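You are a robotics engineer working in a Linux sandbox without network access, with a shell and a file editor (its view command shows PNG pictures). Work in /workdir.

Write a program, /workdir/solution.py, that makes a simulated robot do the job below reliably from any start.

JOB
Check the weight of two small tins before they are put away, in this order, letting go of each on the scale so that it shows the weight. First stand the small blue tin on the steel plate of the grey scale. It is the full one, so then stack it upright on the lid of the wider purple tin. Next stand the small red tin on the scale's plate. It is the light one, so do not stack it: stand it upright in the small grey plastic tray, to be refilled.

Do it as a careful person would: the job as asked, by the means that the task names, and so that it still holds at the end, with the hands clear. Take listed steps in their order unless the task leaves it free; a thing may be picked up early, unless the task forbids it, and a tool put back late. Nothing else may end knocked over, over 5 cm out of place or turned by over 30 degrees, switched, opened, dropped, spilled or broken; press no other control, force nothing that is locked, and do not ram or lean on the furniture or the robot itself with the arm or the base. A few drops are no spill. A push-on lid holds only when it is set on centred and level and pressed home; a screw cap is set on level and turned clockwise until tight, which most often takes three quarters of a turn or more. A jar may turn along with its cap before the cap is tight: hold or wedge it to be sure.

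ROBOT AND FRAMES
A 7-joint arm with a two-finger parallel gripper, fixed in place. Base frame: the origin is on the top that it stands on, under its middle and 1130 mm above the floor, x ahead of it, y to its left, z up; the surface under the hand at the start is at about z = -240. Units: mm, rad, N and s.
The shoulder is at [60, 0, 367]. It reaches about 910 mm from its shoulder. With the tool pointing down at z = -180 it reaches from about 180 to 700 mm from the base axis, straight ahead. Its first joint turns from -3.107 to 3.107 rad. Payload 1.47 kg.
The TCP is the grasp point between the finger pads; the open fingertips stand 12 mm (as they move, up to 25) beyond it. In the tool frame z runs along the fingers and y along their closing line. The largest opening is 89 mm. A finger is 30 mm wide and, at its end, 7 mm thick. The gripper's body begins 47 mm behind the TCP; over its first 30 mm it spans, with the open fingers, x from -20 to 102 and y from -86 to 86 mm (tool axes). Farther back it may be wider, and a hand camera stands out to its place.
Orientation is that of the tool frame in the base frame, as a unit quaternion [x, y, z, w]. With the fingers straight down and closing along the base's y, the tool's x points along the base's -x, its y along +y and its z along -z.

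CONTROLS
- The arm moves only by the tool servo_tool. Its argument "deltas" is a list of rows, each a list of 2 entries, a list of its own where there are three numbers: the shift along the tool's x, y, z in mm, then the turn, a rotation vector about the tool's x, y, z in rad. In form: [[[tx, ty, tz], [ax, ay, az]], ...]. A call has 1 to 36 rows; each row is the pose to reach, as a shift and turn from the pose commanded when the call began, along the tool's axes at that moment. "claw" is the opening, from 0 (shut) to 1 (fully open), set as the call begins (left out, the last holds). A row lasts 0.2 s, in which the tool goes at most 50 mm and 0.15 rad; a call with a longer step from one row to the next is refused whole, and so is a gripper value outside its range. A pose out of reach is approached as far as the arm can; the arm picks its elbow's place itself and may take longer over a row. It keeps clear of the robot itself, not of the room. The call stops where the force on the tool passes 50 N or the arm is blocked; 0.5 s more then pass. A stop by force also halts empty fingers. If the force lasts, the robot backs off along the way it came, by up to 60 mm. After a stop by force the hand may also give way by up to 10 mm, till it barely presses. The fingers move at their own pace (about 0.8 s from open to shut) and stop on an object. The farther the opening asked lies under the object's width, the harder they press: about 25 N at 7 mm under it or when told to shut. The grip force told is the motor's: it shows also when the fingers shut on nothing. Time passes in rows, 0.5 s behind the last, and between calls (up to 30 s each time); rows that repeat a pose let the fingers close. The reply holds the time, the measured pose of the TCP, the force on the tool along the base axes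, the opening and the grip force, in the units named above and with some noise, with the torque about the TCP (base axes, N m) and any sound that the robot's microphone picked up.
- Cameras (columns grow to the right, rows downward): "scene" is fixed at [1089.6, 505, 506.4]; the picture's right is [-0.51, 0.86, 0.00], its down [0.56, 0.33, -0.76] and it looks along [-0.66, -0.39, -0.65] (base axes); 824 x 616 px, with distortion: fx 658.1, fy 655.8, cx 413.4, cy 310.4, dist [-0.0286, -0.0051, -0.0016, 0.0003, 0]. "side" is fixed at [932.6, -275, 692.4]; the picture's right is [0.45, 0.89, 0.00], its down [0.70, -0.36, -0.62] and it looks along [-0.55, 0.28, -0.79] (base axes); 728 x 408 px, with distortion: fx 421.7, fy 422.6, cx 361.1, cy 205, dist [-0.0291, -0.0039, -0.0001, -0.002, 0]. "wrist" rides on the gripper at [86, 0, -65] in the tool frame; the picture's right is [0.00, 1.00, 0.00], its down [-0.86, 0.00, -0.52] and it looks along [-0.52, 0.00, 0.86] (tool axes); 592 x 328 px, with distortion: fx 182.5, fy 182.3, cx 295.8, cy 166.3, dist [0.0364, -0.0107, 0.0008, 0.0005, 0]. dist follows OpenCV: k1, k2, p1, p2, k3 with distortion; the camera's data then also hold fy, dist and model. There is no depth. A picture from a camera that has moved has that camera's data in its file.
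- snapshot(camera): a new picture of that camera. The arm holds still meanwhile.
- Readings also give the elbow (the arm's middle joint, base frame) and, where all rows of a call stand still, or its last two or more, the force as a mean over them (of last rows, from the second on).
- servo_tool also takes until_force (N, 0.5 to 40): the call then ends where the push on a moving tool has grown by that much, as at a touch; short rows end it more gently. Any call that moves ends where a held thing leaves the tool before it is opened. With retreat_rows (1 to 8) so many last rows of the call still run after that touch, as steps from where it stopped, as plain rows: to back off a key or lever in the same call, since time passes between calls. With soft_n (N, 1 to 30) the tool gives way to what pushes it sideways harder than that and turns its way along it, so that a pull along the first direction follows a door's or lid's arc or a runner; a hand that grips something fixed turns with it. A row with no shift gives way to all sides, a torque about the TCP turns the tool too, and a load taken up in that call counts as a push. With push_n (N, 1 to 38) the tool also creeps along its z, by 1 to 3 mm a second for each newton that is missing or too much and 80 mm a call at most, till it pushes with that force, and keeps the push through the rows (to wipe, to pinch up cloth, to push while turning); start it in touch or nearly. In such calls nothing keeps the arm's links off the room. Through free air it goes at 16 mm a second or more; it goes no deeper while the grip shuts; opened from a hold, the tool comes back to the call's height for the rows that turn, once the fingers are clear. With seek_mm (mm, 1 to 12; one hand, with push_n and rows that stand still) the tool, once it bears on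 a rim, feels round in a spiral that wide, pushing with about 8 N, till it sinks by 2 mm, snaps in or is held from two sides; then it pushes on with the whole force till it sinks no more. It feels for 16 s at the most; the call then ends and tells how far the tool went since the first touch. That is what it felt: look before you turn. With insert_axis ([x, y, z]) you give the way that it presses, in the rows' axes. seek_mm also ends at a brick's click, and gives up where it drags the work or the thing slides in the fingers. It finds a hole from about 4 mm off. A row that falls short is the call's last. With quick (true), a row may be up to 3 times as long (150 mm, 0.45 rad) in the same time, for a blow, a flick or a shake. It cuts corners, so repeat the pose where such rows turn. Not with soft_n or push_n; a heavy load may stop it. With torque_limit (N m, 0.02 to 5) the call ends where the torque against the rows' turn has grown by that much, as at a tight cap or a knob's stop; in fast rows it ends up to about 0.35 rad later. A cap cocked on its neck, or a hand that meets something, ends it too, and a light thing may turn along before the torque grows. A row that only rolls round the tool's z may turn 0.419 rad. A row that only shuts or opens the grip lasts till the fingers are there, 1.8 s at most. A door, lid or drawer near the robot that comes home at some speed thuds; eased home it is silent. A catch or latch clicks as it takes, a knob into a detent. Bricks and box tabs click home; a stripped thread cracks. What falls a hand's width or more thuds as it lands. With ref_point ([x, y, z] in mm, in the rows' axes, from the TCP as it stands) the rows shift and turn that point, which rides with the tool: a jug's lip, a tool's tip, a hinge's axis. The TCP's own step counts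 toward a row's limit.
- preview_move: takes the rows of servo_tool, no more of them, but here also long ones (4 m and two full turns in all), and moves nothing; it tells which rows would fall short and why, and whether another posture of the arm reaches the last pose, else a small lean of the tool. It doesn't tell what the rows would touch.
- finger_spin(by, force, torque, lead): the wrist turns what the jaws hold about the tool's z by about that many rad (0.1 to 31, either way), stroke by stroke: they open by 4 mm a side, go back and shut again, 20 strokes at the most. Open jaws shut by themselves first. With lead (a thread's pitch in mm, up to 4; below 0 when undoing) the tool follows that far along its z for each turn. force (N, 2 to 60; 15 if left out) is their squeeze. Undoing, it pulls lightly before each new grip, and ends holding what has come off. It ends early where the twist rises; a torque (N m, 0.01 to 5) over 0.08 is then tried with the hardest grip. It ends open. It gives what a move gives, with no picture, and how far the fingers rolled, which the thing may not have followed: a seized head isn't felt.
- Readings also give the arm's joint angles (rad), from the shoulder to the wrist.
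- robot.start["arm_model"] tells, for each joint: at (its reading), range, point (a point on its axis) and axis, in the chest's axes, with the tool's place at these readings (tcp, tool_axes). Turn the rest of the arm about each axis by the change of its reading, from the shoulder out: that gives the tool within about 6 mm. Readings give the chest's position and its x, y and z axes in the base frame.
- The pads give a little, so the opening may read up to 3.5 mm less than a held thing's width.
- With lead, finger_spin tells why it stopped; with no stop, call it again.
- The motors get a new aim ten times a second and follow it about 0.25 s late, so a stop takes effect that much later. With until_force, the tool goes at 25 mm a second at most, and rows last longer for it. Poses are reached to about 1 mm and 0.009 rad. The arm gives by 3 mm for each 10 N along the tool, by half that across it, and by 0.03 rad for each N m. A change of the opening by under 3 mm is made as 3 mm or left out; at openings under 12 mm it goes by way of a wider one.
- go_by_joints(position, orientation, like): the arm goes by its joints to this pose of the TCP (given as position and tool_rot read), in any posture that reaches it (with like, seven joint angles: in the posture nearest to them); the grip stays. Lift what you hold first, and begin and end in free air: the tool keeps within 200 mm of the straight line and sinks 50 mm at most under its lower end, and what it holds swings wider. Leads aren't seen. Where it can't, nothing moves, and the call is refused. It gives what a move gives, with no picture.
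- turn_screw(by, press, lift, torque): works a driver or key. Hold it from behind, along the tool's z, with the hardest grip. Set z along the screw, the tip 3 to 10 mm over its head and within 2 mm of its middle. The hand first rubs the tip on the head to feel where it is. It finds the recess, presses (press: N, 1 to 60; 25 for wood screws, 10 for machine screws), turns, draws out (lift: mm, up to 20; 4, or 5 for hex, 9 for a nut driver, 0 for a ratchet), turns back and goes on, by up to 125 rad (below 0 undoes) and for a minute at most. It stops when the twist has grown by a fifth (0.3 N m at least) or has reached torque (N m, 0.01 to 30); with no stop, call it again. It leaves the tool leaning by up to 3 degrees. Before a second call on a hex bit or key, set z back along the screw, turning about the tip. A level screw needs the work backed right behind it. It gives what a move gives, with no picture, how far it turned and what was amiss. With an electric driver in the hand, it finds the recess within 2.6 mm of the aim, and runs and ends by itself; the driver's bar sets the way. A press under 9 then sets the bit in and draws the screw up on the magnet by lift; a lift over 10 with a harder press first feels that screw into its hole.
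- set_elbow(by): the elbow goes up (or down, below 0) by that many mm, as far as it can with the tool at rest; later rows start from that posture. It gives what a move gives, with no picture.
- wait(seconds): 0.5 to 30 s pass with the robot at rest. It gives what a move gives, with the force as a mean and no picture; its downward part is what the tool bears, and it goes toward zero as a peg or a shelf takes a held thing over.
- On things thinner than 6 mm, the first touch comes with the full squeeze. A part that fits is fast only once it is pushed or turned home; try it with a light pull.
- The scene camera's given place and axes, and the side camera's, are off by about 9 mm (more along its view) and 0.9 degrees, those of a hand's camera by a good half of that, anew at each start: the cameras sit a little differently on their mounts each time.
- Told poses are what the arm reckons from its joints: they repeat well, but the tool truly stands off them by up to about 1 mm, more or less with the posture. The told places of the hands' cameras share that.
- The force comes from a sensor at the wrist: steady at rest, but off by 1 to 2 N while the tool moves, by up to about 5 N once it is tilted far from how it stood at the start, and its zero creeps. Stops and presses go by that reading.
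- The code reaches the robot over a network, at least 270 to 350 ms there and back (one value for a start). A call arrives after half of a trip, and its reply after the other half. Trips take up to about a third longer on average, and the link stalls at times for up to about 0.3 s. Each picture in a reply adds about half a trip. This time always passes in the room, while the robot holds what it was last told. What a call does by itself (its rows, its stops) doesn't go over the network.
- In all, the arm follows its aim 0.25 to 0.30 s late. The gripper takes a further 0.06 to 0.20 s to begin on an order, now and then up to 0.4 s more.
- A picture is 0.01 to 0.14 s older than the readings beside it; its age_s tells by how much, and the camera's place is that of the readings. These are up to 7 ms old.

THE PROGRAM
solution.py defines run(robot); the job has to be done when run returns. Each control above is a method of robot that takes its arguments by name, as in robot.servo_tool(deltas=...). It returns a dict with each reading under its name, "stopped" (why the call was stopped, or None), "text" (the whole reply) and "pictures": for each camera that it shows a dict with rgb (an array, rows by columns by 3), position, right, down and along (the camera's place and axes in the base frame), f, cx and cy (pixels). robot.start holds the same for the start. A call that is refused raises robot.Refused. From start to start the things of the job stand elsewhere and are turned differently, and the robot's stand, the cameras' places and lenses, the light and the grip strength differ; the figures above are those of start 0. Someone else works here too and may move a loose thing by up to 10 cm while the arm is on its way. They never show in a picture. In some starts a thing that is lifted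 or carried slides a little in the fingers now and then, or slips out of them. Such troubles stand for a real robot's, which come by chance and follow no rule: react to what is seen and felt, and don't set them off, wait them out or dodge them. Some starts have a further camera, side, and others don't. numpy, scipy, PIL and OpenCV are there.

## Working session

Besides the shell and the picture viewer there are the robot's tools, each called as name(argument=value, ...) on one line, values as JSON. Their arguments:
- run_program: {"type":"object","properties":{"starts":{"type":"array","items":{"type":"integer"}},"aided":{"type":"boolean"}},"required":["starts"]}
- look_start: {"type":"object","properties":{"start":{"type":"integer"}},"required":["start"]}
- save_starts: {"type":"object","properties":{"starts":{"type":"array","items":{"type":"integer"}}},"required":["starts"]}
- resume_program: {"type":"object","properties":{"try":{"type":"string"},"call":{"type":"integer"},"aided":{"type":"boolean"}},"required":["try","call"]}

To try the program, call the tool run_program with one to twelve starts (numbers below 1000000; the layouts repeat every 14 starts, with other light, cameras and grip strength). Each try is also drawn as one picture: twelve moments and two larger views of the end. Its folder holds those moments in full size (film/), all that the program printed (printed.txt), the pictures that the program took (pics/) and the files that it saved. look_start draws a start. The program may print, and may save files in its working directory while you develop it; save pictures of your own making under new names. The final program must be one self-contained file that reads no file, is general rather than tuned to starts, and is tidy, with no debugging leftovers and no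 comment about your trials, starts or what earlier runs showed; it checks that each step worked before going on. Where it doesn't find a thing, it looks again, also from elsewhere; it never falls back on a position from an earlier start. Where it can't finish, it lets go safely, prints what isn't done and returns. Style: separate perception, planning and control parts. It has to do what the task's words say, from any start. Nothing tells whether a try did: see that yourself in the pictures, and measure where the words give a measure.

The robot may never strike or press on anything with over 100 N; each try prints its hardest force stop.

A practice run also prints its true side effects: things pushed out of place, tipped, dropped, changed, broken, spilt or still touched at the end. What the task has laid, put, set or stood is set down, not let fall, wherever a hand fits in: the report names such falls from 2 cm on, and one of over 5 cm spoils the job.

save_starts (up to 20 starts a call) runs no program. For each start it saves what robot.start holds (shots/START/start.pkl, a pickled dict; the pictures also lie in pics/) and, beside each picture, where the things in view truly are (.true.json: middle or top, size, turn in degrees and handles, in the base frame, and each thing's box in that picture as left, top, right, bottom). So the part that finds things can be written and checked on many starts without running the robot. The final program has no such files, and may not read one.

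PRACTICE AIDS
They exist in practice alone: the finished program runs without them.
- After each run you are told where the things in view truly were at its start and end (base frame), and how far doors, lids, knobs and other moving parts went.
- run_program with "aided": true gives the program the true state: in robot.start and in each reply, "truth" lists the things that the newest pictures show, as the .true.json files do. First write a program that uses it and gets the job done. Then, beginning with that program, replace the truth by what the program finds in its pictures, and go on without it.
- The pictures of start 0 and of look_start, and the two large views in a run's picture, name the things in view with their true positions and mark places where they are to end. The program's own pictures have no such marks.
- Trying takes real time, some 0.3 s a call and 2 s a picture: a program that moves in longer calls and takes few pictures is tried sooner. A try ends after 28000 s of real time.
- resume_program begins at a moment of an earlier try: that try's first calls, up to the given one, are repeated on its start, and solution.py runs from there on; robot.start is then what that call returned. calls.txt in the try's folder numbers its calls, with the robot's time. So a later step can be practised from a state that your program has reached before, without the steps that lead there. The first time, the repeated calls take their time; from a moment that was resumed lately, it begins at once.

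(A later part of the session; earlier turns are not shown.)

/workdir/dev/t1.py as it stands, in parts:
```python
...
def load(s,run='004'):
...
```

run_program(starts=[28,29,30,31,32,33,34])

```text
start 28: the program ran to its end; ended at 307 s after 120 calls; force stops 0; side effects: none; picture: runs/016_start28/film.png
truly, at the start (base frame, mm): tin of metal polish middle [343.0, 483.0, -210.0], turned -20.0 degrees; scale pan top [672.0, 191.0, -194.0], turned 135.0 degrees; tin of car wax middle [403.0, 50.0, -215.0], turned -135.0 degrees; tin of valve compound middle [468.0, 386.0, -215.0], turned -149.0 degrees; screw tray top [605.0, -289.0, -236.0], turned 167.0 degrees; hex nut middle [226.0, -269.0, 5.0], turned -135.0 degrees; hex nut middle [191.0, -233.0, 5.0], turned -135.0 degrees; lathe mandrel middle [713.0, -376.0, 50.0], turned to 0.0 degrees (shut 0.0, open 360.0); hex nut middle [156.0, -198.0, 4.0], turned -135.0 degrees; lathe speed dial middle [515.0, -479.0, 10.0], turned to 0.0 degrees (shut 0.0, open 180.0); sanding blank middle [587.0, -7.0, -225.0], turned -65.0 degrees; screw tray middle [605.0, -289.0, -225.0], turned 167.0 degrees; lathe switch middle [475.0, -461.0, -178.0], turned to -0.0 degrees (shut 0.0, open 50.0)
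truly, at the end (base frame, mm): tin of metal polish middle [401.0, 48.0, -160.0], turned -73.0 degrees; scale pan top [672.0, 191.0, -194.0], turned 135.0 degrees; tin of car wax middle [403.0, 50.0, -215.0], turned -135.0 degrees; tin of valve compound middle [606.0, -288.0, -211.0], turned 139.0 degrees; screw tray top [605.0, -289.0, -236.0], turned 167.0 degrees; sanding blank middle [587.0, -7.0, -225.0], turned -65.0 degrees; hex nut middle [156.0, -198.0, 4.0], turned -135.0 degrees; hex nut middle [191.0, -233.0, 5.0], turned -135.0 degrees; hex nut middle [226.0, -269.0, 5.0], turned -135.0 degrees; scale plate middle [672.0, 191.0, -197.0], slid to 0.4 (shut 0.0, open 8.0); middle pipe clamp tail stop middle [124.0, 180.0, -198.0], slid to 0.0 (shut 0.0, open 540.0); bench scale middle [686.0, 205.0, -216.0], turned 135.0 degrees
truly, parts that move: lathe mandrel turns from 0 (shut) to 360 (open) degrees: 0 at the start, 0 to 0 on the way, 0 at the end; lathe speed dial turns from 0 (shut) to 180 (open) degrees: 0 at the start, 0 to 0 on the way, 0 at the end; lathe switch turns from 0 (shut) to 50 (open) degrees: -0 at the start, -0 to -0 on the way, -0 at the end; tare button slides from 0 (shut) to 6 (open) mm: -0 at the start, -0 to -0 on the way, -0 at the end; scale plate slides from 0 (shut) to 8 (open) mm: 0.4 at the start, 0.4 to 0.7 on the way, 0.4 at the end; tailstock crank turns from 0 (shut) to 1440 (open) degrees: 0 at the start, 0 to 0 on the way, 0 at the end; short pipe clamp tail stop slides from 0 (shut) to 370 (open) mm: 0 at the start, 0 to 0 on the way, 0 at the end; middle pipe clamp tail stop slides from 0 (shut) to 540 (open) mm: 0 at the start, 0 to 0 on the way, 0 at the end
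Trying again: a move was stopped in row 19: the held thing left the tool; the commanded pose is now the measured one.
Done: the blue tin was stood on the scale.
Done: the blue tin was stood on the purple tin.
Done: the red tin was stood on the scale.
Done: the red tin was stood on the tray.

start 29: the program ran to its end; ended at 257 s after 103 calls; force stops 0; side effects: none; picture: runs/016_start29/film.png
truly, at the start (base frame, mm): tin of metal polish middle [439.0, 467.0, -210.0], turned -146.0 degrees; scale pan top [672.0, 191.0, -194.0], turned 135.0 degrees; tin of car wax middle [429.0, 31.0, -215.0], turned 116.0 degrees; tin of valve compound middle [486.0, 350.0, -215.0], turned -154.0 degrees; screw tray top [600.0, -250.0, -236.0], turned 76.0 degrees; middle pipe clamp tail stop middle [124.0, 180.0, -198.0], slid to 0.0 (shut 0.0, open 540.0); middle pipe clamp middle [32.0, 272.0, -201.0], turned -45.0 degrees
truly, at the end (base frame, mm): tin of metal polish middle [429.0, 31.0, -160.0], turned 162.0 degrees; scale pan top [672.0, 191.0, -194.0], turned 135.0 degrees; tin of car wax middle [429.0, 31.0, -215.0], turned 116.0 degrees; tin of valve compound middle [599.0, -250.0, -211.0], turned 138.0 degrees; screw tray top [600.0, -250.0, -236.0], turned 76.0 degrees; sanding blank middle [587.0, -7.0, -225.0], turned -65.0 degrees; hex nut middle [191.0, -233.0, 5.0], turned -135.0 degrees; hex nut middle [156.0, -198.0, 4.0], turned -135.0 degrees; hex nut middle [226.0, -269.0, 5.0], turned -135.0 degrees; scale plate middle [672.0, 191.0, -197.0], slid to 0.4 (shut 0.0, open 8.0); bench scale middle [686.0, 205.0, -216.0], turned 135.0 degrees; middle pipe clamp tail stop middle [124.0, 180.0, -198.0], slid to 0.0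 (shut 0.0, open 540.0); screw tray middle [600.0, -250.0, -225.0], turned 76.0 degrees
truly, parts that move: middle pipe clamp tail stop slides from 0 (shut) to 540 (open) mm: 0 at the start, 0 to 0 on the way, 0 at the end; tare button slides from 0 (shut) to 6 (open) mm: -0 at the start, -0 to -0 on the way, -0 at the end; scale plate slides from 0 (shut) to 8 (open) mm: 0.4 at the start, 0.4 to 0.7 on the way, 0.4 at the end; tailstock crank turns from 0 (shut) to 1440 (open) degrees: 0 at the start, 0 to 0 on the way, 0 at the end; lathe mandrel turns from 0 (shut) to 360 (open) degrees: 0 at the start, 0 to 0 on the way, 0 at the end; lathe speed dial turns from 0 (shut) to 180 (open) degrees: 0 at the start, 0 to 0 on the way, 0 at the end; lathe switch turns from 0 (shut) to 50 (open) degrees: -0 at the start, -0 to -0 on the way, -0 at the end
Done: the blue tin was stood on the scale.
Done: the blue tin was stood on the purple tin.
Done: the red tin was stood on the scale.
Done: the red tin was stood on the tray.

start 30: the program ran to its end; ended at 251 s after 99 calls; force stops 0; side effects: none; picture: runs/016_start30/film.png
truly, at the start (base frame, mm): tin of metal polish middle [528.0, 320.0, -210.0], turned -117.0 degrees; scale pan top [672.0, 191.0, -194.0], turned 135.0 degrees; tin of car wax middle [375.0, 82.0, -215.0], turned 41.0 degrees; tin of valve compound middle [398.0, 398.0, -215.0], turned 138.0 degrees; screw tray top [558.0, -262.0, -236.0], turned -71.0 degrees; scale plate middle [672.0, 191.0, -197.0], slid to 0.4 (shut 0.0, open 8.0); tare button middle [711.0, 336.0, -184.0], slid to -0.0 (shut 0.0, open 6.0); bench scale middle [686.0, 205.0, -216.0], turned 135.0 degrees; sanding blank middle [587.0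, -7.0, -225.0], turned -65.0 degrees
truly, at the end (base frame, mm): tin of metal polish middle [376.0, 81.0, -160.0], turned -141.0 degrees; scale pan top [672.0, 191.0, -194.0], turned 135.0 degrees; tin of car wax middle [375.0, 82.0, -215.0], turned 41.0 degrees; tin of valve compound middle [559.0, -262.0, -211.0], turned 60.0 degrees; screw tray top [558.0, -262.0, -236.0], turned -71.0 degrees; sanding blank middle [587.0, -7.0, -225.0], turned -65.0 degrees; middle pipe clamp tail stop middle [124.0, 180.0, -198.0], slid to 0.0 (shut 0.0, open 540.0); hex nut middle [156.0, -198.0, 4.0], turned -135.0 degrees; hex nut middle [191.0, -233.0, 5.0], turned -135.0 degrees; hex nut middle [226.0, -269.0, 5.0], turned -135.0 degrees; scale plate middle [672.0, 191.0, -197.0], slid to 0.4 (shut 0.0, open 8.0); bench scale middle [686.0, 205.0, -216.0], turned 135.0 degrees
truly, parts that move: scale plate slides from 0 (shut) to 8 (open) mm: 0.4 at the start, 0.4 to 0.7 on the way, 0.4 at the end; tare button slides from 0 (shut) to 6 (open) mm: -0 at the start, -0 to -0 on the way, -0 at the end; tailstock crank turns from 0 (shut) to 1440 (open) degrees: 0 at the start, 0 to 0 on the way, 0 at the end; lathe mandrel turns from 0 (shut) to 360 (open) degrees: 0 at the start, 0 to 0 on the way, 0 at the end; lathe speed dial turns from 0 (shut) to 180 (open) degrees: 0 at the start, 0 to 0 on the way, 0 at the end; lathe switch turns from 0 (shut) to 50 (open) degrees: -0 at the start, -0 to -0 on the way, -0 at the end; middle pipe clamp tail stop slides from 0 (shut) to 540 (open) mm: 0 at the start, 0 to 0 on the way, 0 at the end; short pipe clamp tail stop slides from 0 (shut) to 370 (open) mm: 0 at the start, 0 to 0 on the way, 0 at the end
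Done: the blue tin was stood on the scale.
Done: the blue tin was stood on the purple tin.
Done: the red tin was stood on the scale.
Done: the red tin was stood on the tray.

start 31: the program ran to its end; ended at 261 s after 102 calls; force stops 0; side effects: none; picture: runs/016_start31/film.png
truly, at the start (base frame, mm): tin of metal polish middle [462.0, 449.0, -210.0], turned 7.0 degrees; scale pan top [672.0, 262.0, -194.0], turned 135.0 degrees; tin of car wax middle [403.0, 120.0, -215.0], turned -135.0 degrees; tin of valve compound middle [602.0, 468.0, -215.0], turned 63.0 degrees; screw tray top [571.0, -218.0, -236.0], turned -20.0 degrees; lathe mandrel middle [713.0, -305.0, 50.0], turned to 0.0 degrees (shut 0.0, open 360.0); tailstock crank middle [985.0, -33.0, 61.0], turned to 0.0 degrees (shut 0.0, open 1440.0); sanding blank middle [587.0, 64.0, -225.0], turned -65.0 degrees; screw tray middle [571.0, -218.0, -225.0], turned -20.0 degrees; hex bolt middle [813.0, 110.0, -232.0], turned -95.0 degrees; scale plate middle [672.0, 262.0, -197.0], slid to 0.4 (shut 0.0, open 8.0); lathe speed dial middle [515.0, -408.0, 10.0], turned to 0.0 degrees (shut 0.0, open 180.0)
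truly, at the end (base frame, mm): tin of metal polish middle [402.0, 120.0, -160.0], turned -21.0 degrees; scale pan top [672.0, 262.0, -194.0], turned 135.0 degrees; tin of car wax middle [403.0, 120.0, -215.0], turned -135.0 degrees; tin of valve compound middle [573.0, -217.0, -211.0], turned -1.0 degrees; screw tray top [572.0, -218.0, -236.0], turned -20.0 degrees; sanding blank middle [587.0, 64.0, -225.0], turned -65.0 degrees; hex nut middle [156.0, -127.0, 4.0], turned -135.0 degrees; hex nut middle [191.0, -163.0, 5.0], turned -135.0 degrees; hex nut middle [226.0, -198.0, 5.0], turned -135.0 degrees; scale plate middle [672.0, 262.0, -197.0], slid to 0.4 (shut 0.0, open 8.0); middle pipe clamp tail stop middle [124.0, 251.0, -198.0], slid to 0.0 (shut 0.0, open 540.0); bench scale middle [686.0, 276.0, -216.0], turned 135.0 degrees
truly, parts that move: lathe mandrel turns from 0 (shut) to 360 (open) degrees: 0 at the start, 0 to 0 on the way, 0 at the end; tailstock crank turns from 0 (shut) to 1440 (open) degrees: 0 at the start, 0 to 0 on the way, 0 at the end; scale plate slides from 0 (shut) to 8 (open) mm: 0.4 at the start, 0.4 to 0.7 on the way, 0.4 at the end; lathe speed dial turns from 0 (shut) to 180 (open) degrees: 0 at the start, 0 to 0 on the way, 0 at the end; tare button slides from 0 (shut) to 6 (open) mm: -0 at the start, -0 to -0 on the way, -0 at the end; lathe switch turns from 0 (shut) to 50 (open) degrees: -0 at the start, -0 to -0 on the way, -0 at the end; middle pipe clamp tail stop slides from 0 (shut) to 540 (open) mm: 0 at the start, 0 to 0 on the way, 0 at the end; shop vacuum switch turns from 0 (shut) to 50 (open) degrees: -0 at the start, -0 to -0 on the way, -0 at the end
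Done: the blue tin was stood on the scale.
Done: the blue tin was stood on the purple tin.
Done: the red tin was stood on the scale.
Done: the red tin was stood on the tray.

start 32: the program ran to its end; ended at 235 s after 94 calls; force stops 0; side effects: none; picture: runs/016_start32/film.png
truly, at the start (base frame, mm): tin of metal polish middle [414.0, 501.0, -210.0], turned -89.0 degrees; scale pan top [672.0, 262.0, -194.0], turned 135.0 degrees; tin of car wax middle [403.0, 120.0, -215.0], turned -135.0 degrees; tin of valve compound middle [585.0, 460.0, -215.0], turned 50.0 degrees; screw tray top [690.0, -41.0, -236.0], turned 71.0 degrees; sanding blank middle [587.0, 64.0, -225.0], turned -65.0 degrees; tailstock crank middle [985.0, -33.0, 61.0], turned to 0.0 degrees (shut 0.0, open 1440.0); screw tray middle [690.0, -41.0, -225.0], turned 71.0 degrees; lathe mandrel middle [713.0, -305.0, 50.0], turned to 0.0 degrees (shut 0.0, open 360.0); scale plate middle [672.0, 262.0, -197.0], slid to 0.4 (shut 0.0, open 8.0); hex bolt middle [813.0, 110.0, -232.0], turned -95.0 degrees; bench scale middle [686.0, 276.0, -216.0], turned 135.0 degrees
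truly, at the end (base frame, mm): tin of metal polish middle [402.0, 120.0, -160.0], turned -129.0 degrees; scale pan top [672.0, 262.0, -194.0], turned 135.0 degrees; tin of car wax middle [403.0, 120.0, -215.0], turned -135.0 degrees; tin of valve compound middle [691.0, -41.0, -211.0], turned 14.0 degrees; screw tray top [690.0, -41.0, -236.0], turned 71.0 degrees; sanding blank middle [587.0, 64.0, -225.0], turned -65.0 degrees; hex nut middle [191.0, -163.0, 5.0], turned -135.0 degrees; hex nut middle [226.0, -198.0, 5.0], turned -135.0 degrees; scale plate middle [672.0, 262.0, -197.0], slid to 0.4 (shut 0.0, open 8.0); middle pipe clamp tail stop middle [124.0, 251.0, -198.0], slid to 0.0 (shut 0.0, open 540.0); bench scale middle [686.0, 276.0, -216.0], turned 135.0 degrees; screw tray middle [690.0, -41.0, -225.0], turned 71.0 degrees
truly, parts that move: tailstock crank turns from 0 (shut) to 1440 (open) degrees: 0 at the start, 0 to 0 on the way, 0 at the end; lathe mandrel turns from 0 (shut) to 360 (open) degrees: 0 at the start, 0 to 0 on the way, 0 at the end; scale plate slides from 0 (shut) to 8 (open) mm: 0.4 at the start, 0.4 to 0.7 on the way, 0.4 at the end; tare button slides from 0 (shut) to 6 (open) mm: -0 at the start, -0 to -0 on the way, -0 at the end; lathe speed dial turns from 0 (shut) to 180 (open) degrees: 0 at the start, 0 to 0 on the way, 0 at the end; lathe switch turns from 0 (shut) to 50 (open) degrees: -0 at the start, -0 to -0 on the way, -0 at the end; middle pipe clamp tail stop slides from 0 (shut) to 540 (open) mm: 0 at the start, 0 to 0 on the way, 0 at the end; short pipe clamp tail stop slides from 0 (shut) to 370 (open) mm: 0 at the start, 0 to 0 on the way, 0 at the end
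Done: the blue tin was stood on the scale.
Done: the blue tin was stood on the purple tin.
Done: the red tin was stood on the scale.
Done: the red tin was stood on the tray.

start 33: the program ran to its end; ended at 292 s after 116 calls; force stops 0; side effects: none; picture: runs/016_start33/film.png
truly, at the start (base frame, mm): tin of metal polish middle [481.0, 279.0, -210.0], turned 105.0 degrees; scale pan top [672.0, 191.0, -194.0], turned 135.0 degrees; tin of car wax middle [403.0, 50.0, -215.0], turned -135.0 degrees; tin of valve compound middle [435.0, 438.0, -215.0], turned 64.0 degrees; screw tray top [595.0, -214.0, -236.0], turned -130.0 degrees; middle pipe clamp tail stop middle [124.0, 180.0, -198.0], slid to 0.0 (shut 0.0, open 540.0)
truly, at the end (base frame, mm): tin of metal polish middle [403.0, 48.0, -160.0], turned 78.0 degrees; scale pan top [672.0, 191.0, -194.0], turned 135.0 degrees; tin of car wax middle [403.0, 50.0, -215.0], turned -135.0 degrees; tin of valve compound middle [593.0, -214.0, -211.0], turned 0.0 degrees; screw tray top [595.0, -214.0, -236.0], turned -130.0 degrees; sanding blank middle [587.0, -7.0, -225.0], turned -65.0 degrees; hex nut middle [156.0, -198.0, 4.0], turned -135.0 degrees; hex nut middle [191.0, -233.0, 5.0], turned -135.0 degrees; hex nut middle [226.0, -269.0, 5.0], turned -135.0 degrees; scale plate middle [672.0, 191.0, -197.0], slid to 0.4 (shut 0.0, open 8.0); middle pipe clamp tail stop middle [124.0, 180.0, -198.0], slid to 0.0 (shut 0.0, open 540.0); screw tray middle [595.0, -214.0, -225.0], turned -130.0 degrees; bench scale middle [686.0, 205.0, -216.0], turned 135.0 degrees
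truly, parts that move: middle pipe clamp tail stop slides from 0 (shut) to 540 (open) mm: 0 at the start, 0 to 0 on the way, 0 at the end; tare button slides from 0 (shut) to 6 (open) mm: -0 at the start, -0 to -0 on the way, -0 at the end; scale plate slides from 0 (shut) to 8 (open) mm: 0.4 at the start, 0.4 to 0.7 on the way, 0.4 at the end; tailstock crank turns from 0 (shut) to 1440 (open) degrees: 0 at the start, 0 to 0 on the way, 0 at the end; lathe mandrel turns from 0 (shut) to 360 (open) degrees: 0 at the start, 0 to 0 on the way, 0 at the end; lathe speed dial turns from 0 (shut) to 180 (open) degrees: 0 at the start, 0 to 0 on the way, 0 at the end; lathe switch turns from 0 (shut) to 50 (open) degrees: -0 at the start, -0 to -0 on the way, -0 at the end
Done: the blue tin was stood on the scale.
Done: the blue tin was stood on the purple tin.
Trying again: a move was stopped in row 11: the held thing left the tool; the commanded pose is now the measured one.
Done: the red tin was stood on the scale.
Done: the red tin was stood on the tray.

start 34: the program ran to its end; ended at 247 s after 95 calls; force stops 0; side effects: none; picture: runs/016_start34/film.png
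truly, at the start (base frame, mm): tin of metal polish middle [448.0, 339.0, -210.0], turned 151.0 degrees; scale pan top [672.0, 191.0, -194.0], turned 135.0 degrees; tin of car wax middle [374.0, 96.0, -215.0], turned 146.0 degrees; tin of valve compound middle [544.0, 436.0, -215.0], turned 145.0 degrees; screw tray top [663.0, -215.0, -236.0], turned -30.0 degrees; scale plate middle [672.0, 191.0, -197.0], slid to 0.4 (shut 0.0, open 8.0); tare button middle [711.0, 336.0, -184.0], slid to -0.0 (shut 0.0, open 6.0); bench scale middle [686.0, 205.0, -216.0], turned 135.0 degrees; sanding blank middle [587.0, -7.0, -225.0], turned -65.0 degrees
truly, at the end (base frame, mm): tin of metal polish middle [374.0, 95.0, -160.0], turned 127.0 degrees; scale pan top [672.0, 191.0, -194.0], turned 135.0 degrees; tin of car wax middle [374.0, 96.0, -215.0], turned 146.0 degrees; tin of valve compound middle [652.0, -206.0, -211.0], turned 83.0 degrees; screw tray top [664.0, -215.0, -236.0], turned -30.0 degrees; sanding blank middle [587.0, -7.0, -225.0], turned -65.0 degrees; middle pipe clamp tail stop middle [124.0, 180.0, -198.0], slid to 0.0 (shut 0.0, open 540.0); hex nut middle [156.0, -198.0, 4.0], turned -135.0 degrees; hex nut middle [191.0, -233.0, 5.0], turned -135.0 degrees; scale plate middle [672.0, 191.0, -197.0], slid to 0.4 (shut 0.0, open 8.0); hex nut middle [226.0, -269.0, 5.0], turned -135.0 degrees; bench scale middle [686.0, 205.0, -216.0], turned 135.0 degrees
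truly, parts that move: scale plate slides from 0 (shut) to 8 (open) mm: 0.4 at the start, 0.4 to 0.7 on the way, 0.4 at the end; tare button slides from 0 (shut) to 6 (open) mm: -0 at the start, -0 to -0 on the way, -0 at the end; tailstock crank turns from 0 (shut) to 1440 (open) degrees: 0 at the start, 0 to 0 on the way, 0 at the end; lathe mandrel turns from 0 (shut) to 360 (open) degrees: 0 at the start, 0 to 0 on the way, 0 at the end; lathe speed dial turns from 0 (shut) to 180 (open) degrees: 0 at the start, 0 to 0 on the way, 0 at the end; lathe switch turns from 0 (shut) to 50 (open) degrees: -0 at the start, -0 to -0 on the way, -0 at the end; middle pipe clamp tail stop slides from 0 (shut) to 540 (open) mm: 0 at the start, 0 to 0 on the way, 0 at the end
Done: the blue tin was stood on the scale.
Done: the blue tin was stood on the purple tin.
Done: the red tin was stood on the scale.
Done: the red tin was stood on the tray.
```

run_program(starts=[1045,2306,3567,4828,5089,6350,7611])

```text
start 1045: the program ran to its end; ended at 254 s after 95 calls; force stops 0; side effects: none; picture: runs/017_start1045/film.png
truly, at the start (base frame, mm): tin of metal polish middle [477.0, 341.0, -210.0], turned -58.0 degrees; scale pan top [672.0, 191.0, -194.0], turned 135.0 degrees; tin of car wax middle [403.0, 50.0, -215.0], turned -135.0 degrees; tin of valve compound middle [599.0, 415.0, -215.0], turned -152.0 degrees; screw tray top [672.0, -196.0, -236.0], turned 111.0 degrees; middle pipe clamp tail stop middle [124.0, 180.0, -198.0], slid to 0.0 (shut 0.0, open 540.0); middle pipe clamp middle [32.0, 272.0, -201.0], turned -45.0 degrees; long pipe clamp middle [117.0, 499.0, -201.0], turned -45.0 degrees; short pipe clamp tail stop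 middle [-18.0, 492.0, -198.0], slid to 0.0 (shut 0.0, open 370.0)
truly, at the end (base frame, mm): tin of metal polish middle [403.0, 49.0, -160.0], turned -92.0 degrees; scale pan top [672.0, 191.0, -194.0], turned 135.0 degrees; tin of car wax middle [403.0, 50.0, -215.0], turned -135.0 degrees; tin of valve compound middle [672.0, -194.0, -211.0], turned 156.0 degrees; screw tray top [674.0, -196.0, -236.0], turned 111.0 degrees; sanding blank middle [587.0, -7.0, -225.0], turned -65.0 degrees; hex nut middle [156.0, -198.0, 4.0], turned -135.0 degrees; hex nut middle [191.0, -233.0, 5.0], turned -135.0 degrees; hex nut middle [226.0, -269.0, 5.0], turned -135.0 degrees; scale plate middle [672.0, 191.0, -197.0], slid to 0.4 (shut 0.0, open 8.0); middle pipe clamp tail stop middle [124.0, 180.0, -198.0], slid to 0.0 (shut 0.0, open 540.0); bench scale middle [686.0, 205.0, -216.0], turned 135.0 degrees; screw tray middle [674.0, -196.0, -225.0], turned 111.0 degrees
truly, parts that move: middle pipe clamp tail stop slides from 0 (shut) to 540 (open) mm: 0 at the start, 0 to 0 on the way, 0 at the end; short pipe clamp tail stop slides from 0 (shut) to 370 (open) mm: 0 at the start, 0 to 0 on the way, 0 at the end; tare button slides from 0 (shut) to 6 (open) mm: -0 at the start, -0 to -0 on the way, -0 at the end; scale plate slides from 0 (shut) to 8 (open) mm: 0.4 at the start, 0.4 to 0.7 on the way, 0.4 at the end; tailstock crank turns from 0 (shut) to 1440 (open) degrees: 0 at the start, 0 to 0 on the way, 0 at the end; lathe mandrel turns from 0 (shut) to 360 (open) degrees: 0 at the start, 0 to 0 on the way, 0 at the end; lathe speed dial turns from 0 (shut) to 180 (open) degrees: 0 at the start, 0 to 0 on the way, 0 at the end; lathe switch turns from 0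 (shut) to 50 (open) degrees: -0 at the start, -0 to -0 on the way, -0 at the end
Done: the blue tin was stood on the scale.
Done: the blue tin was stood on the purple tin.
Done: the red tin was stood on the scale.
Done: the red tin was stood on the tray.

start 2306: the program ran to its end; ended at 377 s after 160 calls; force stops 0; side effects: none; picture: runs/017_start2306/film.png
truly, at the start (base frame, mm): tin of metal polish middle [463.0, 511.0, -210.0], turned -116.0 degrees; scale pan top [672.0, 191.0, -194.0], turned 135.0 degrees; tin of car wax middle [416.0, 40.0, -215.0], turned 42.0 degrees; tin of valve compound middle [358.0, 420.0, -215.0], turned 129.0 degrees; screw tray top [529.0, -177.0, -236.0], turned -60.0 degrees; scale plate middle [672.0, 191.0, -197.0], slid to 0.4 (shut 0.0, open 8.0); sanding blank middle [587.0, -7.0, -225.0], turned -65.0 degrees; bench scale middle [686.0, 205.0, -216.0], turned 135.0 degrees; tailstock crank middle [985.0, -104.0, 61.0], turned to 0.0 degrees (shut 0.0, open 1440.0); hex bolt middle [813.0, 39.0, -232.0], turned -95.0 degrees; tare button middle [711.0, 336.0, -184.0], slid to -0.0 (shut 0.0, open 6.0); screw tray middle [529.0, -177.0, -225.0], turned -60.0 degrees
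truly, at the end (base frame, mm): tin of metal polish middle [416.0, 39.0, -160.0], turned -173.0 degrees; scale pan top [672.0, 191.0, -194.0], turned 135.0 degrees; tin of car wax middle [416.0, 40.0, -215.0], turned 42.0 degrees; tin of valve compound middle [529.0, -177.0, -211.0], turned 54.0 degrees; screw tray top [529.0, -177.0, -236.0], turned -60.0 degrees; sanding blank middle [587.0, -7.0, -225.0], turned -65.0 degrees; hex nut middle [156.0, -198.0, 4.0], turned -135.0 degrees; hex nut middle [191.0, -233.0, 5.0], turned -135.0 degrees; screw tray middle [529.0, -177.0, -225.0], turned -60.0 degrees; hex nut middle [226.0, -269.0, 5.0], turned -135.0 degrees; scale plate middle [672.0, 191.0, -197.0], slid to 0.4 (shut 0.0, open 8.0); middle pipe clamp tail stop middle [124.0, 180.0, -198.0], slid to 0.0 (shut 0.0, open 540.0); bench scale middle [686.0, 205.0, -216.0], turned 135.0 degrees
truly, parts that move: scale plate slides from 0 (shut) to 8 (open) mm: 0.4 at the start, 0.4 to 0.7 on the way, 0.4 at the end; tailstock crank turns from 0 (shut) to 1440 (open) degrees: 0 at the start, 0 to 0 on the way, 0 at the end; tare button slides from 0 (shut) to 6 (open) mm: -0 at the start, -0 to -0 on the way, -0 at the end; lathe mandrel turns from 0 (shut) to 360 (open) degrees: 0 at the start, 0 to 0 on the way, 0 at the end; lathe speed dial turns from 0 (shut) to 180 (open) degrees: 0 at the start, 0 to 0 on the way, 0 at the end; lathe switch turns from 0 (shut) to 50 (open) degrees: -0 at the start, -0 to -0 on the way, -0 at the end; short pipe clamp tail stop slides from 0 (shut) to 370 (open) mm: 0 at the start, 0 to 0 on the way, 0 at the end; middle pipe clamp tail stop slides from 0 (shut) to 540 (open) mm: 0 at the start, 0 to 0 on the way, 0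 at the end
Trying again: the blue tin slid in the fingers as it was lifted.
Trying again: a move was stopped in row 7: the held thing left the tool; the commanded pose is now the measured one.
Trying again: a move was stopped in row 4: the held thing left the tool; the commanded pose is now the measured one.
Done: the blue tin was stood on the scale.
Done: the blue tin was stood on the purple tin.
Done: the red tin was stood on the scale.
Done: the red tin was stood on the tray.

start 3567: the program ran to its end; ended at 301 s after 118 calls; force stops 0; side effects: none; picture: runs/017_start3567/film.png
truly, at the start (base frame, mm): tin of metal polish middle [372.0, 440.0, -210.0], turned 178.0 degrees; scale pan top [672.0, 191.0, -194.0], turned 135.0 degrees; tin of car wax middle [403.0, 50.0, -215.0], turned -135.0 degrees; tin of valve compound middle [545.0, 339.0, -215.0], turned 173.0 degrees; screw tray top [470.0, -133.0, -236.0], turned 43.0 degrees; middle pipe clamp tail stop middle [124.0, 180.0, -198.0], slid to 0.0 (shut 0.0, open 540.0); long pipe clamp middle [117.0, 499.0, -201.0], turned -45.0 degrees; middle pipe clamp middle [32.0, 272.0, -201.0], turned -45.0 degrees; short pipe clamp tail stop middle [-18.0, 492.0, -198.0], slid to 0.0 (shut 0.0, open 370.0)
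truly, at the end (base frame, mm): tin of metal polish middle [404.0, 50.0, -160.0], turned 137.0 degrees; scale pan top [672.0, 191.0, -194.0], turned 135.0 degrees; tin of car wax middle [403.0, 50.0, -215.0], turned -135.0 degrees; tin of valve compound middle [476.0, -128.0, -211.0], turned -124.0 degrees; screw tray top [470.0, -133.0, -236.0], turned 43.0 degrees; sanding blank middle [587.0, -7.0, -225.0], turned -65.0 degrees; screw tray middle [470.0, -133.0, -225.0], turned 43.0 degrees; hex nut middle [156.0, -198.0, 4.0], turned -135.0 degrees; hex nut middle [191.0, -233.0, 5.0], turned -135.0 degrees; hex nut middle [226.0, -269.0, 5.0], turned -135.0 degrees; scale plate middle [672.0, 191.0, -197.0], slid to 0.4 (shut 0.0, open 8.0); middle pipe clamp tail stop middle [124.0, 180.0, -198.0], slid to 0.0 (shut 0.0, open 540.0); bench scale middle [686.0, 205.0, -216.0], turned 135.0 degrees
truly, parts that move: middle pipe clamp tail stop slides from 0 (shut) to 540 (open) mm: 0 at the start, 0 to 0 on the way, 0 at the end; short pipe clamp tail stop slides from 0 (shut) to 370 (open) mm: 0 at the start, 0 to 0 on the way, 0 at the end; tare button slides from 0 (shut) to 6 (open) mm: -0 at the start, -0 to -0 on the way, -0 at the end; scale plate slides from 0 (shut) to 8 (open) mm: 0.4 at the start, 0.4 to 0.7 on the way, 0.4 at the end; tailstock crank turns from 0 (shut) to 1440 (open) degrees: 0 at the start, 0 to 0 on the way, 0 at the end; lathe mandrel turns from 0 (shut) to 360 (open) degrees: 0 at the start, 0 to 0 on the way, 0 at the end; lathe speed dial turns from 0 (shut) to 180 (open) degrees: 0 at the start, 0 to 0 on the way, 0 at the end; lathe switch turns from 0 (shut) to 50 (open) degrees: -0 at the start, -0 to -0 on the way, -0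 at the end
Done: the blue tin was stood on the scale.
Trying again: the blue tin slid in the fingers as it was lifted.
Done: the blue tin was stood on the purple tin.
Done: the red tin was stood on the scale.
Done: the red tin was stood on the tray.

start 4828: the program ran to its end; ended at 240 s after 91 calls; force stops 0; side effects: none; picture: runs/017_start4828/film.png
truly, at the start (base frame, mm): tin of metal polish middle [508.0, 297.0, -210.0], turned -56.0 degrees; scale pan top [672.0, 191.0, -194.0], turned 135.0 degrees; tin of car wax middle [403.0, 50.0, -215.0], turned -135.0 degrees; tin of valve compound middle [486.0, 443.0, -215.0], turned 124.0 degrees; screw tray top [637.0, -197.0, -236.0], turned -75.0 degrees; middle pipe clamp tail stop middle [124.0, 180.0, -198.0], slid to 0.0 (shut 0.0, open 540.0); long pipe clamp middle [117.0, 499.0, -201.0], turned -45.0 degrees
truly, at the end (base frame, mm): tin of metal polish middle [403.0, 49.0, -160.0], turned -82.0 degrees; scale pan top [672.0, 191.0, -194.0], turned 135.0 degrees; tin of car wax middle [403.0, 50.0, -215.0], turned -135.0 degrees; tin of valve compound middle [639.0, -197.0, -211.0], turned 58.0 degrees; screw tray top [637.0, -197.0, -236.0], turned -75.0 degrees; sanding blank middle [587.0, -7.0, -225.0], turned -65.0 degrees; hex nut middle [156.0, -198.0, 4.0], turned -135.0 degrees; hex nut middle [191.0, -233.0, 5.0], turned -135.0 degrees; hex nut middle [226.0, -269.0, 5.0], turned -135.0 degrees; scale plate middle [672.0, 191.0, -197.0], slid to 0.4 (shut 0.0, open 8.0); middle pipe clamp tail stop middle [124.0, 180.0, -198.0], slid to 0.0 (shut 0.0, open 540.0); bench scale middle [686.0, 205.0, -216.0], turned 135.0 degrees; screw tray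 middle [637.0, -197.0, -225.0], turned -75.0 degrees
truly, parts that move: middle pipe clamp tail stop slides from 0 (shut) to 540 (open) mm: 0 at the start, 0 to 0 on the way, 0 at the end; tare button slides from 0 (shut) to 6 (open) mm: -0 at the start, -0 to -0 on the way, -0 at the end; scale plate slides from 0 (shut) to 8 (open) mm: 0.4 at the start, 0.4 to 0.7 on the way, 0.4 at the end; tailstock crank turns from 0 (shut) to 1440 (open) degrees: 0 at the start, 0 to 0 on the way, 0 at the end; lathe mandrel turns from 0 (shut) to 360 (open) degrees: 0 at the start, 0 to 0 on the way, 0 at the end; lathe speed dial turns from 0 (shut) to 180 (open) degrees: 0 at the start, 0 to 0 on the way, 0 at the end; lathe switch turns from 0 (shut) to 50 (open) degrees: -0 at the start, -0 to -0 on the way, -0 at the end; shop vacuum switch turns from 0 (shut) to 50 (open) degrees: -0 at the start, -0 to -0 on the way, -0 at the end
Done: the blue tin was stood on the scale.
Done: the blue tin was stood on the purple tin.
Done: the red tin was stood on the scale.
Done: the red tin was stood on the tray.

start 5089: the program ran to its end; ended at 305 s after 113 calls; force stops 0; side effects: none; picture: runs/017_start5089/film.png
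truly, at the start (base frame, mm): tin of metal polish middle [368.0, 462.0, -210.0], turned 70.0 degrees; scale pan top [672.0, 191.0, -194.0], turned 135.0 degrees; tin of car wax middle [414.0, 32.0, -215.0], turned -130.0 degrees; tin of valve compound middle [573.0, 425.0, -215.0], turned -88.0 degrees; screw tray top [602.0, -300.0, -236.0], turned -155.0 degrees; scale plate middle [672.0, 191.0, -197.0], slid to 0.4 (shut 0.0, open 8.0); tare button middle [711.0, 336.0, -184.0], slid to -0.0 (shut 0.0, open 6.0); bench scale middle [686.0, 205.0, -216.0], turned 135.0 degrees; sanding blank middle [587.0, -7.0, -225.0], turned -65.0 degrees
truly, at the end (base frame, mm): tin of metal polish middle [413.0, 30.0, -160.0], turned 19.0 degrees; scale pan top [672.0, 191.0, -194.0], turned 135.0 degrees; tin of car wax middle [414.0, 32.0, -215.0], turned -130.0 degrees; tin of valve compound middle [603.0, -300.0, -211.0], turned -159.0 degrees; screw tray top [602.0, -301.0, -236.0], turned -155.0 degrees; sanding blank middle [587.0, -7.0, -225.0], turned -65.0 degrees; hex nut middle [156.0, -198.0, 4.0], turned -135.0 degrees; hex nut middle [191.0, -233.0, 5.0], turned -135.0 degrees; hex nut middle [226.0, -269.0, 5.0], turned -135.0 degrees; scale plate middle [672.0, 191.0, -197.0], slid to 0.4 (shut 0.0, open 8.0); middle pipe clamp tail stop middle [124.0, 180.0, -198.0], slid to 0.0 (shut 0.0, open 540.0); bench scale middle [686.0, 205.0, -216.0], turned 135.0 degrees
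truly, parts that move: scale plate slides from 0 (shut) to 8 (open) mm: 0.4 at the start, 0.4 to 0.7 on the way, 0.4 at the end; tare button slides from 0 (shut) to 6 (open) mm: -0 at the start, -0 to -0 on the way, -0 at the end; tailstock crank turns from 0 (shut) to 1440 (open) degrees: 0 at the start, 0 to 0 on the way, 0 at the end; lathe mandrel turns from 0 (shut) to 360 (open) degrees: 0 at the start, 0 to 0 on the way, 0 at the end; lathe speed dial turns from 0 (shut) to 180 (open) degrees: 0 at the start, 0 to 0 on the way, 0 at the end; lathe switch turns from 0 (shut) to 50 (open) degrees: -0 at the start, -0 to -0 on the way, -0 at the end; middle pipe clamp tail stop slides from 0 (shut) to 540 (open) mm: 0 at the start, 0 to 0 on the way, 0 at the end; short pipe clamp tail stop slides from 0 (shut) to 370 (open) mm: 0 at the start, 0 to 0 on the way, 0 at the end
Done: the blue tin was stood on the scale.
Done: the blue tin was stood on the purple tin.
Trying again: the hand did not get down round the red tin.
Done: the red tin was stood on the scale.
Done: the red tin was stood on the tray.

start 6350: the program ran to its end; ended at 284 s after 111 calls; force stops 0; side effects: none; picture: runs/017_start6350/film.png
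truly, at the start (base frame, mm): tin of metal polish middle [515.0, 462.0, -210.0], turned 52.0 degrees; scale pan top [672.0, 191.0, -194.0], turned 135.0 degrees; tin of car wax middle [441.0, 24.0, -215.0], turned -42.0 degrees; tin of valve compound middle [430.0, 518.0, -215.0], turned 132.0 degrees; screw tray top [745.0, -58.0, -236.0], turned -46.0 degrees; hex nut middle [226.0, -269.0, 5.0], turned -135.0 degrees; hex nut middle [191.0, -233.0, 5.0], turned -135.0 degrees; hex nut middle [156.0, -198.0, 4.0], turned -135.0 degrees; lathe mandrel middle [713.0, -376.0, 50.0], turned to 0.0 degrees (shut 0.0, open 360.0); lathe speed dial middle [515.0, -479.0, 10.0], turned to 0.0 degrees (shut 0.0, open 180.0); sanding blank middle [587.0, -7.0, -225.0], turned -65.0 degrees; lathe switch middle [475.0, -461.0, -178.0], turned to -0.0 degrees (shut 0.0, open 50.0)
truly, at the end (base frame, mm): tin of metal polish middle [441.0, 23.0, -160.0], turned 3.0 degrees; scale pan top [672.0, 191.0, -194.0], turned 135.0 degrees; tin of car wax middle [441.0, 24.0, -215.0], turned -42.0 degrees; tin of valve compound middle [740.0, -53.0, -211.0], turned 83.0 degrees; screw tray top [745.0, -58.0, -236.0], turned -46.0 degrees; sanding blank middle [587.0, -7.0, -225.0], turned -65.0 degrees; hex nut middle [191.0, -233.0, 5.0], turned -135.0 degrees; hex nut middle [156.0, -198.0, 4.0], turned -135.0 degrees; hex nut middle [226.0, -269.0, 5.0], turned -135.0 degrees; scale plate middle [672.0, 191.0, -197.0], slid to 0.4 (shut 0.0, open 8.0); bench scale middle [686.0, 205.0, -216.0], turned 135.0 degrees; screw tray middle [745.0, -58.0, -225.0], turned -46.0 degrees; middle pipe clamp tail stop middle [124.0, 180.0, -198.0], slid to 0.0 (shut 0.0, open 540.0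)
truly, parts that move: lathe mandrel turns from 0 (shut) to 360 (open) degrees: 0 at the start, 0 to 0 on the way, 0 at the end; lathe speed dial turns from 0 (shut) to 180 (open) degrees: 0 at the start, 0 to 0 on the way, 0 at the end; lathe switch turns from 0 (shut) to 50 (open) degrees: -0 at the start, -0 to -0 on the way, -0 at the end; tare button slides from 0 (shut) to 6 (open) mm: -0 at the start, -0 to -0 on the way, -0 at the end; scale plate slides from 0 (shut) to 8 (open) mm: 0.4 at the start, 0.4 to 0.7 on the way, 0.4 at the end; tailstock crank turns from 0 (shut) to 1440 (open) degrees: 0 at the start, 0 to 0 on the way, 0 at the end; middle pipe clamp tail stop slides from 0 (shut) to 540 (open) mm: 0 at the start, 0 to 0 on the way, 0 at the end; short pipe clamp tail stop slides from 0 (shut) to 370 (open) mm: 0 at the start, 0 to 0 on the way, 0 at the end
Done: the blue tin was stood on the scale.
Trying again: a move was stopped in row 4: the held thing left the tool; the commanded pose is now the measured one.
Done: the blue tin was stood on the purple tin.
Done: the red tin was stood on the scale.
Done: the red tin was stood on the tray.

start 7611: the program ran to its end; ended at 296 s after 117 calls; force stops 0; side effects: none; picture: runs/017_start7611/film.png
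truly, at the start (base frame, mm): tin of metal polish middle [477.0, 341.0, -210.0], turned -58.0 degrees; scale pan top [672.0, 191.0, -194.0], turned 135.0 degrees; tin of car wax middle [403.0, 50.0, -215.0], turned -135.0 degrees; tin of valve compound middle [599.0, 415.0, -215.0], turned -152.0 degrees; screw tray top [672.0, -196.0, -236.0], turned 111.0 degrees; hex nut middle [226.0, -269.0, 5.0], turned -135.0 degrees; hex nut middle [191.0, -233.0, 5.0], turned -135.0 degrees; hex nut middle [156.0, -198.0, 4.0], turned -135.0 degrees; lathe speed dial middle [515.0, -479.0, 10.0], turned to 0.0 degrees (shut 0.0, open 180.0); lathe mandrel middle [713.0, -376.0, 50.0], turned to 0.0 degrees (shut 0.0, open 360.0); lathe switch middle [475.0, -461.0, -178.0], turned to -0.0 degrees (shut 0.0, open 50.0)
truly, at the end (base frame, mm): tin of metal polish middle [403.0, 48.0, -160.0], turned -102.0 degrees; scale pan top [672.0, 191.0, -194.0], turned 135.0 degrees; tin of car wax middle [403.0, 50.0, -215.0], turned -135.0 degrees; tin of valve compound middle [672.0, -195.0, -211.0], turned 157.0 degrees; screw tray top [673.0, -196.0, -236.0], turned 111.0 degrees; sanding blank middle [587.0, -7.0, -225.0], turned -65.0 degrees; hex nut middle [156.0, -198.0, 4.0], turned -135.0 degrees; hex nut middle [191.0, -233.0, 5.0], turned -135.0 degrees; hex nut middle [226.0, -269.0, 5.0], turned -135.0 degrees; scale plate middle [672.0, 191.0, -197.0], slid to 0.4 (shut 0.0, open 8.0); middle pipe clamp tail stop middle [124.0, 180.0, -198.0], slid to 0.0 (shut 0.0, open 540.0); bench scale middle [686.0, 205.0, -216.0], turned 135.0 degrees; screw tray middle [673.0, -196.0, -225.0], turned 111.0 degrees
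truly, parts that move: lathe speed dial turns from 0 (shut) to 180 (open) degrees: 0 at the start, 0 to 0 on the way, 0 at the end; lathe mandrel turns from 0 (shut) to 360 (open) degrees: 0 at the start, 0 to 0 on the way, 0 at the end; lathe switch turns from 0 (shut) to 50 (open) degrees: -0 at the start, -0 to -0 on the way, -0 at the end; tare button slides from 0 (shut) to 6 (open) mm: -0 at the start, -0 to -0 on the way, -0 at the end; scale plate slides from 0 (shut) to 8 (open) mm: 0.4 at the start, 0.4 to 0.7 on the way, 0.4 at the end; tailstock crank turns from 0 (shut) to 1440 (open) degrees: 0 at the start, 0 to 0 on the way, 0 at the end; middle pipe clamp tail stop slides from 0 (shut) to 540 (open) mm: 0 at the start, 0 to 0 on the way, 0 at the end; shop vacuum switch turns from 0 (shut) to 50 (open) degrees: -0 at the start, -0 to -0 on the way, -0 at the end
Trying again: a move was stopped in row 4: the held thing left the tool; the commanded pose is now the measured one.
Done: the blue tin was stood on the scale.
Done: the blue tin was stood on the purple tin.
Done: the red tin was stood on the scale.
Done: the red tin was stood on the tray.
```

```bash
cd /workdir; sed -n 58,84p runs/017_start5089/calls.txt | tr '\n' ';'; echo; ls runs/017_start5089/pics | grep png | tr '\n' ' '; echo; cat runs/017_start5089/printed.txt
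```

```text
58 164.2 s wait;59 164.6 s snapshot;60 170.3 s servo_tool;61 170.7 s snapshot;62 175.5 s servo_tool;63 176.7 s servo_tool;64 178.5 s servo_tool;65 181.3 s wait;66 183.4 s servo_tool;67 183.8 s snapshot;68 185.9 s servo_tool;69 186.2 s snapshot;70 188.0 s servo_tool;71 188.3 s snapshot;72 190.5 s servo_tool;73 190.8 s snapshot;74 191.2 s snapshot;75 191.7 s snapshot;76 224.5 s servo_tool;77 224.9 s snapshot;78 230.6 s servo_tool;79 232.0 s servo_tool;80 232.3 s snapshot;81 234.4 s servo_tool;82 234.8 s snapshot;83 238.8 s servo_tool;84 239.2 s snapshot;
000_scene.png 000_side.png 000_wrist.png 005_wrist.png 007_wrist.png 010_wrist.png 012_wrist.png 015_wrist.png 017_wrist.png 020_wrist.png 022_wrist.png 025_wrist.png 027_wrist.png 029_wrist.png 032_wrist.png 038_wrist.png 042_wrist.png 044_wrist.png 047_wrist.png 049_wrist.png 054_wrist.png 057_wrist.png 061_wrist.png 063_wrist.png 065_wrist.png 069_wrist.png 074_wrist.png 076_wrist.png 083_wrist.png 086_wrist.png 088_wrist.png 090_wrist.png 091_scene.png 092_side.png 095_wrist.png 098_wrist.png 100_wrist.png 103_wrist.png 105_wrist.png 109_wrist.png 114_wrist.png 117_wrist.png 120_wrist.png 122_wrist.png 124_wrist.png 129_wrist.png 133_wrist.png 
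Done: the blue tin was stood on the scale.
Done: the blue tin was stood on the purple tin.
Trying again: the hand did not get down round the red tin.
Done: the red tin was stood on the scale.
Done: the red tin was stood on the tray.
```

```bash
cd /workdir; python3 - <<'E'
import cv2,numpy as np,json
d='runs/017_start5089/pics/'
ims=[]
for n in ('076','095'):
    im=cv2.imread(d+n+'_wrist.png'); j=json.load(open(d+n+'_wrist.json')); print(n,j.get('position'))
    cv2.putText(im,n,(5,20),0,.7,(0,255,0),2); ims.append(im)
a=np.hstack(ims)
b=np.hstack([cv2.resize(cv2.imread(d+n+'_scene.png'),(592,443)) for n in ('000','091')])
cv2.imwrite('pics/s5089.png',np.vstack([a,b]))
E
```

```text
076 [616.0, 459.7, -55.4]
095 [571.5, 468.8, -69.1]
```

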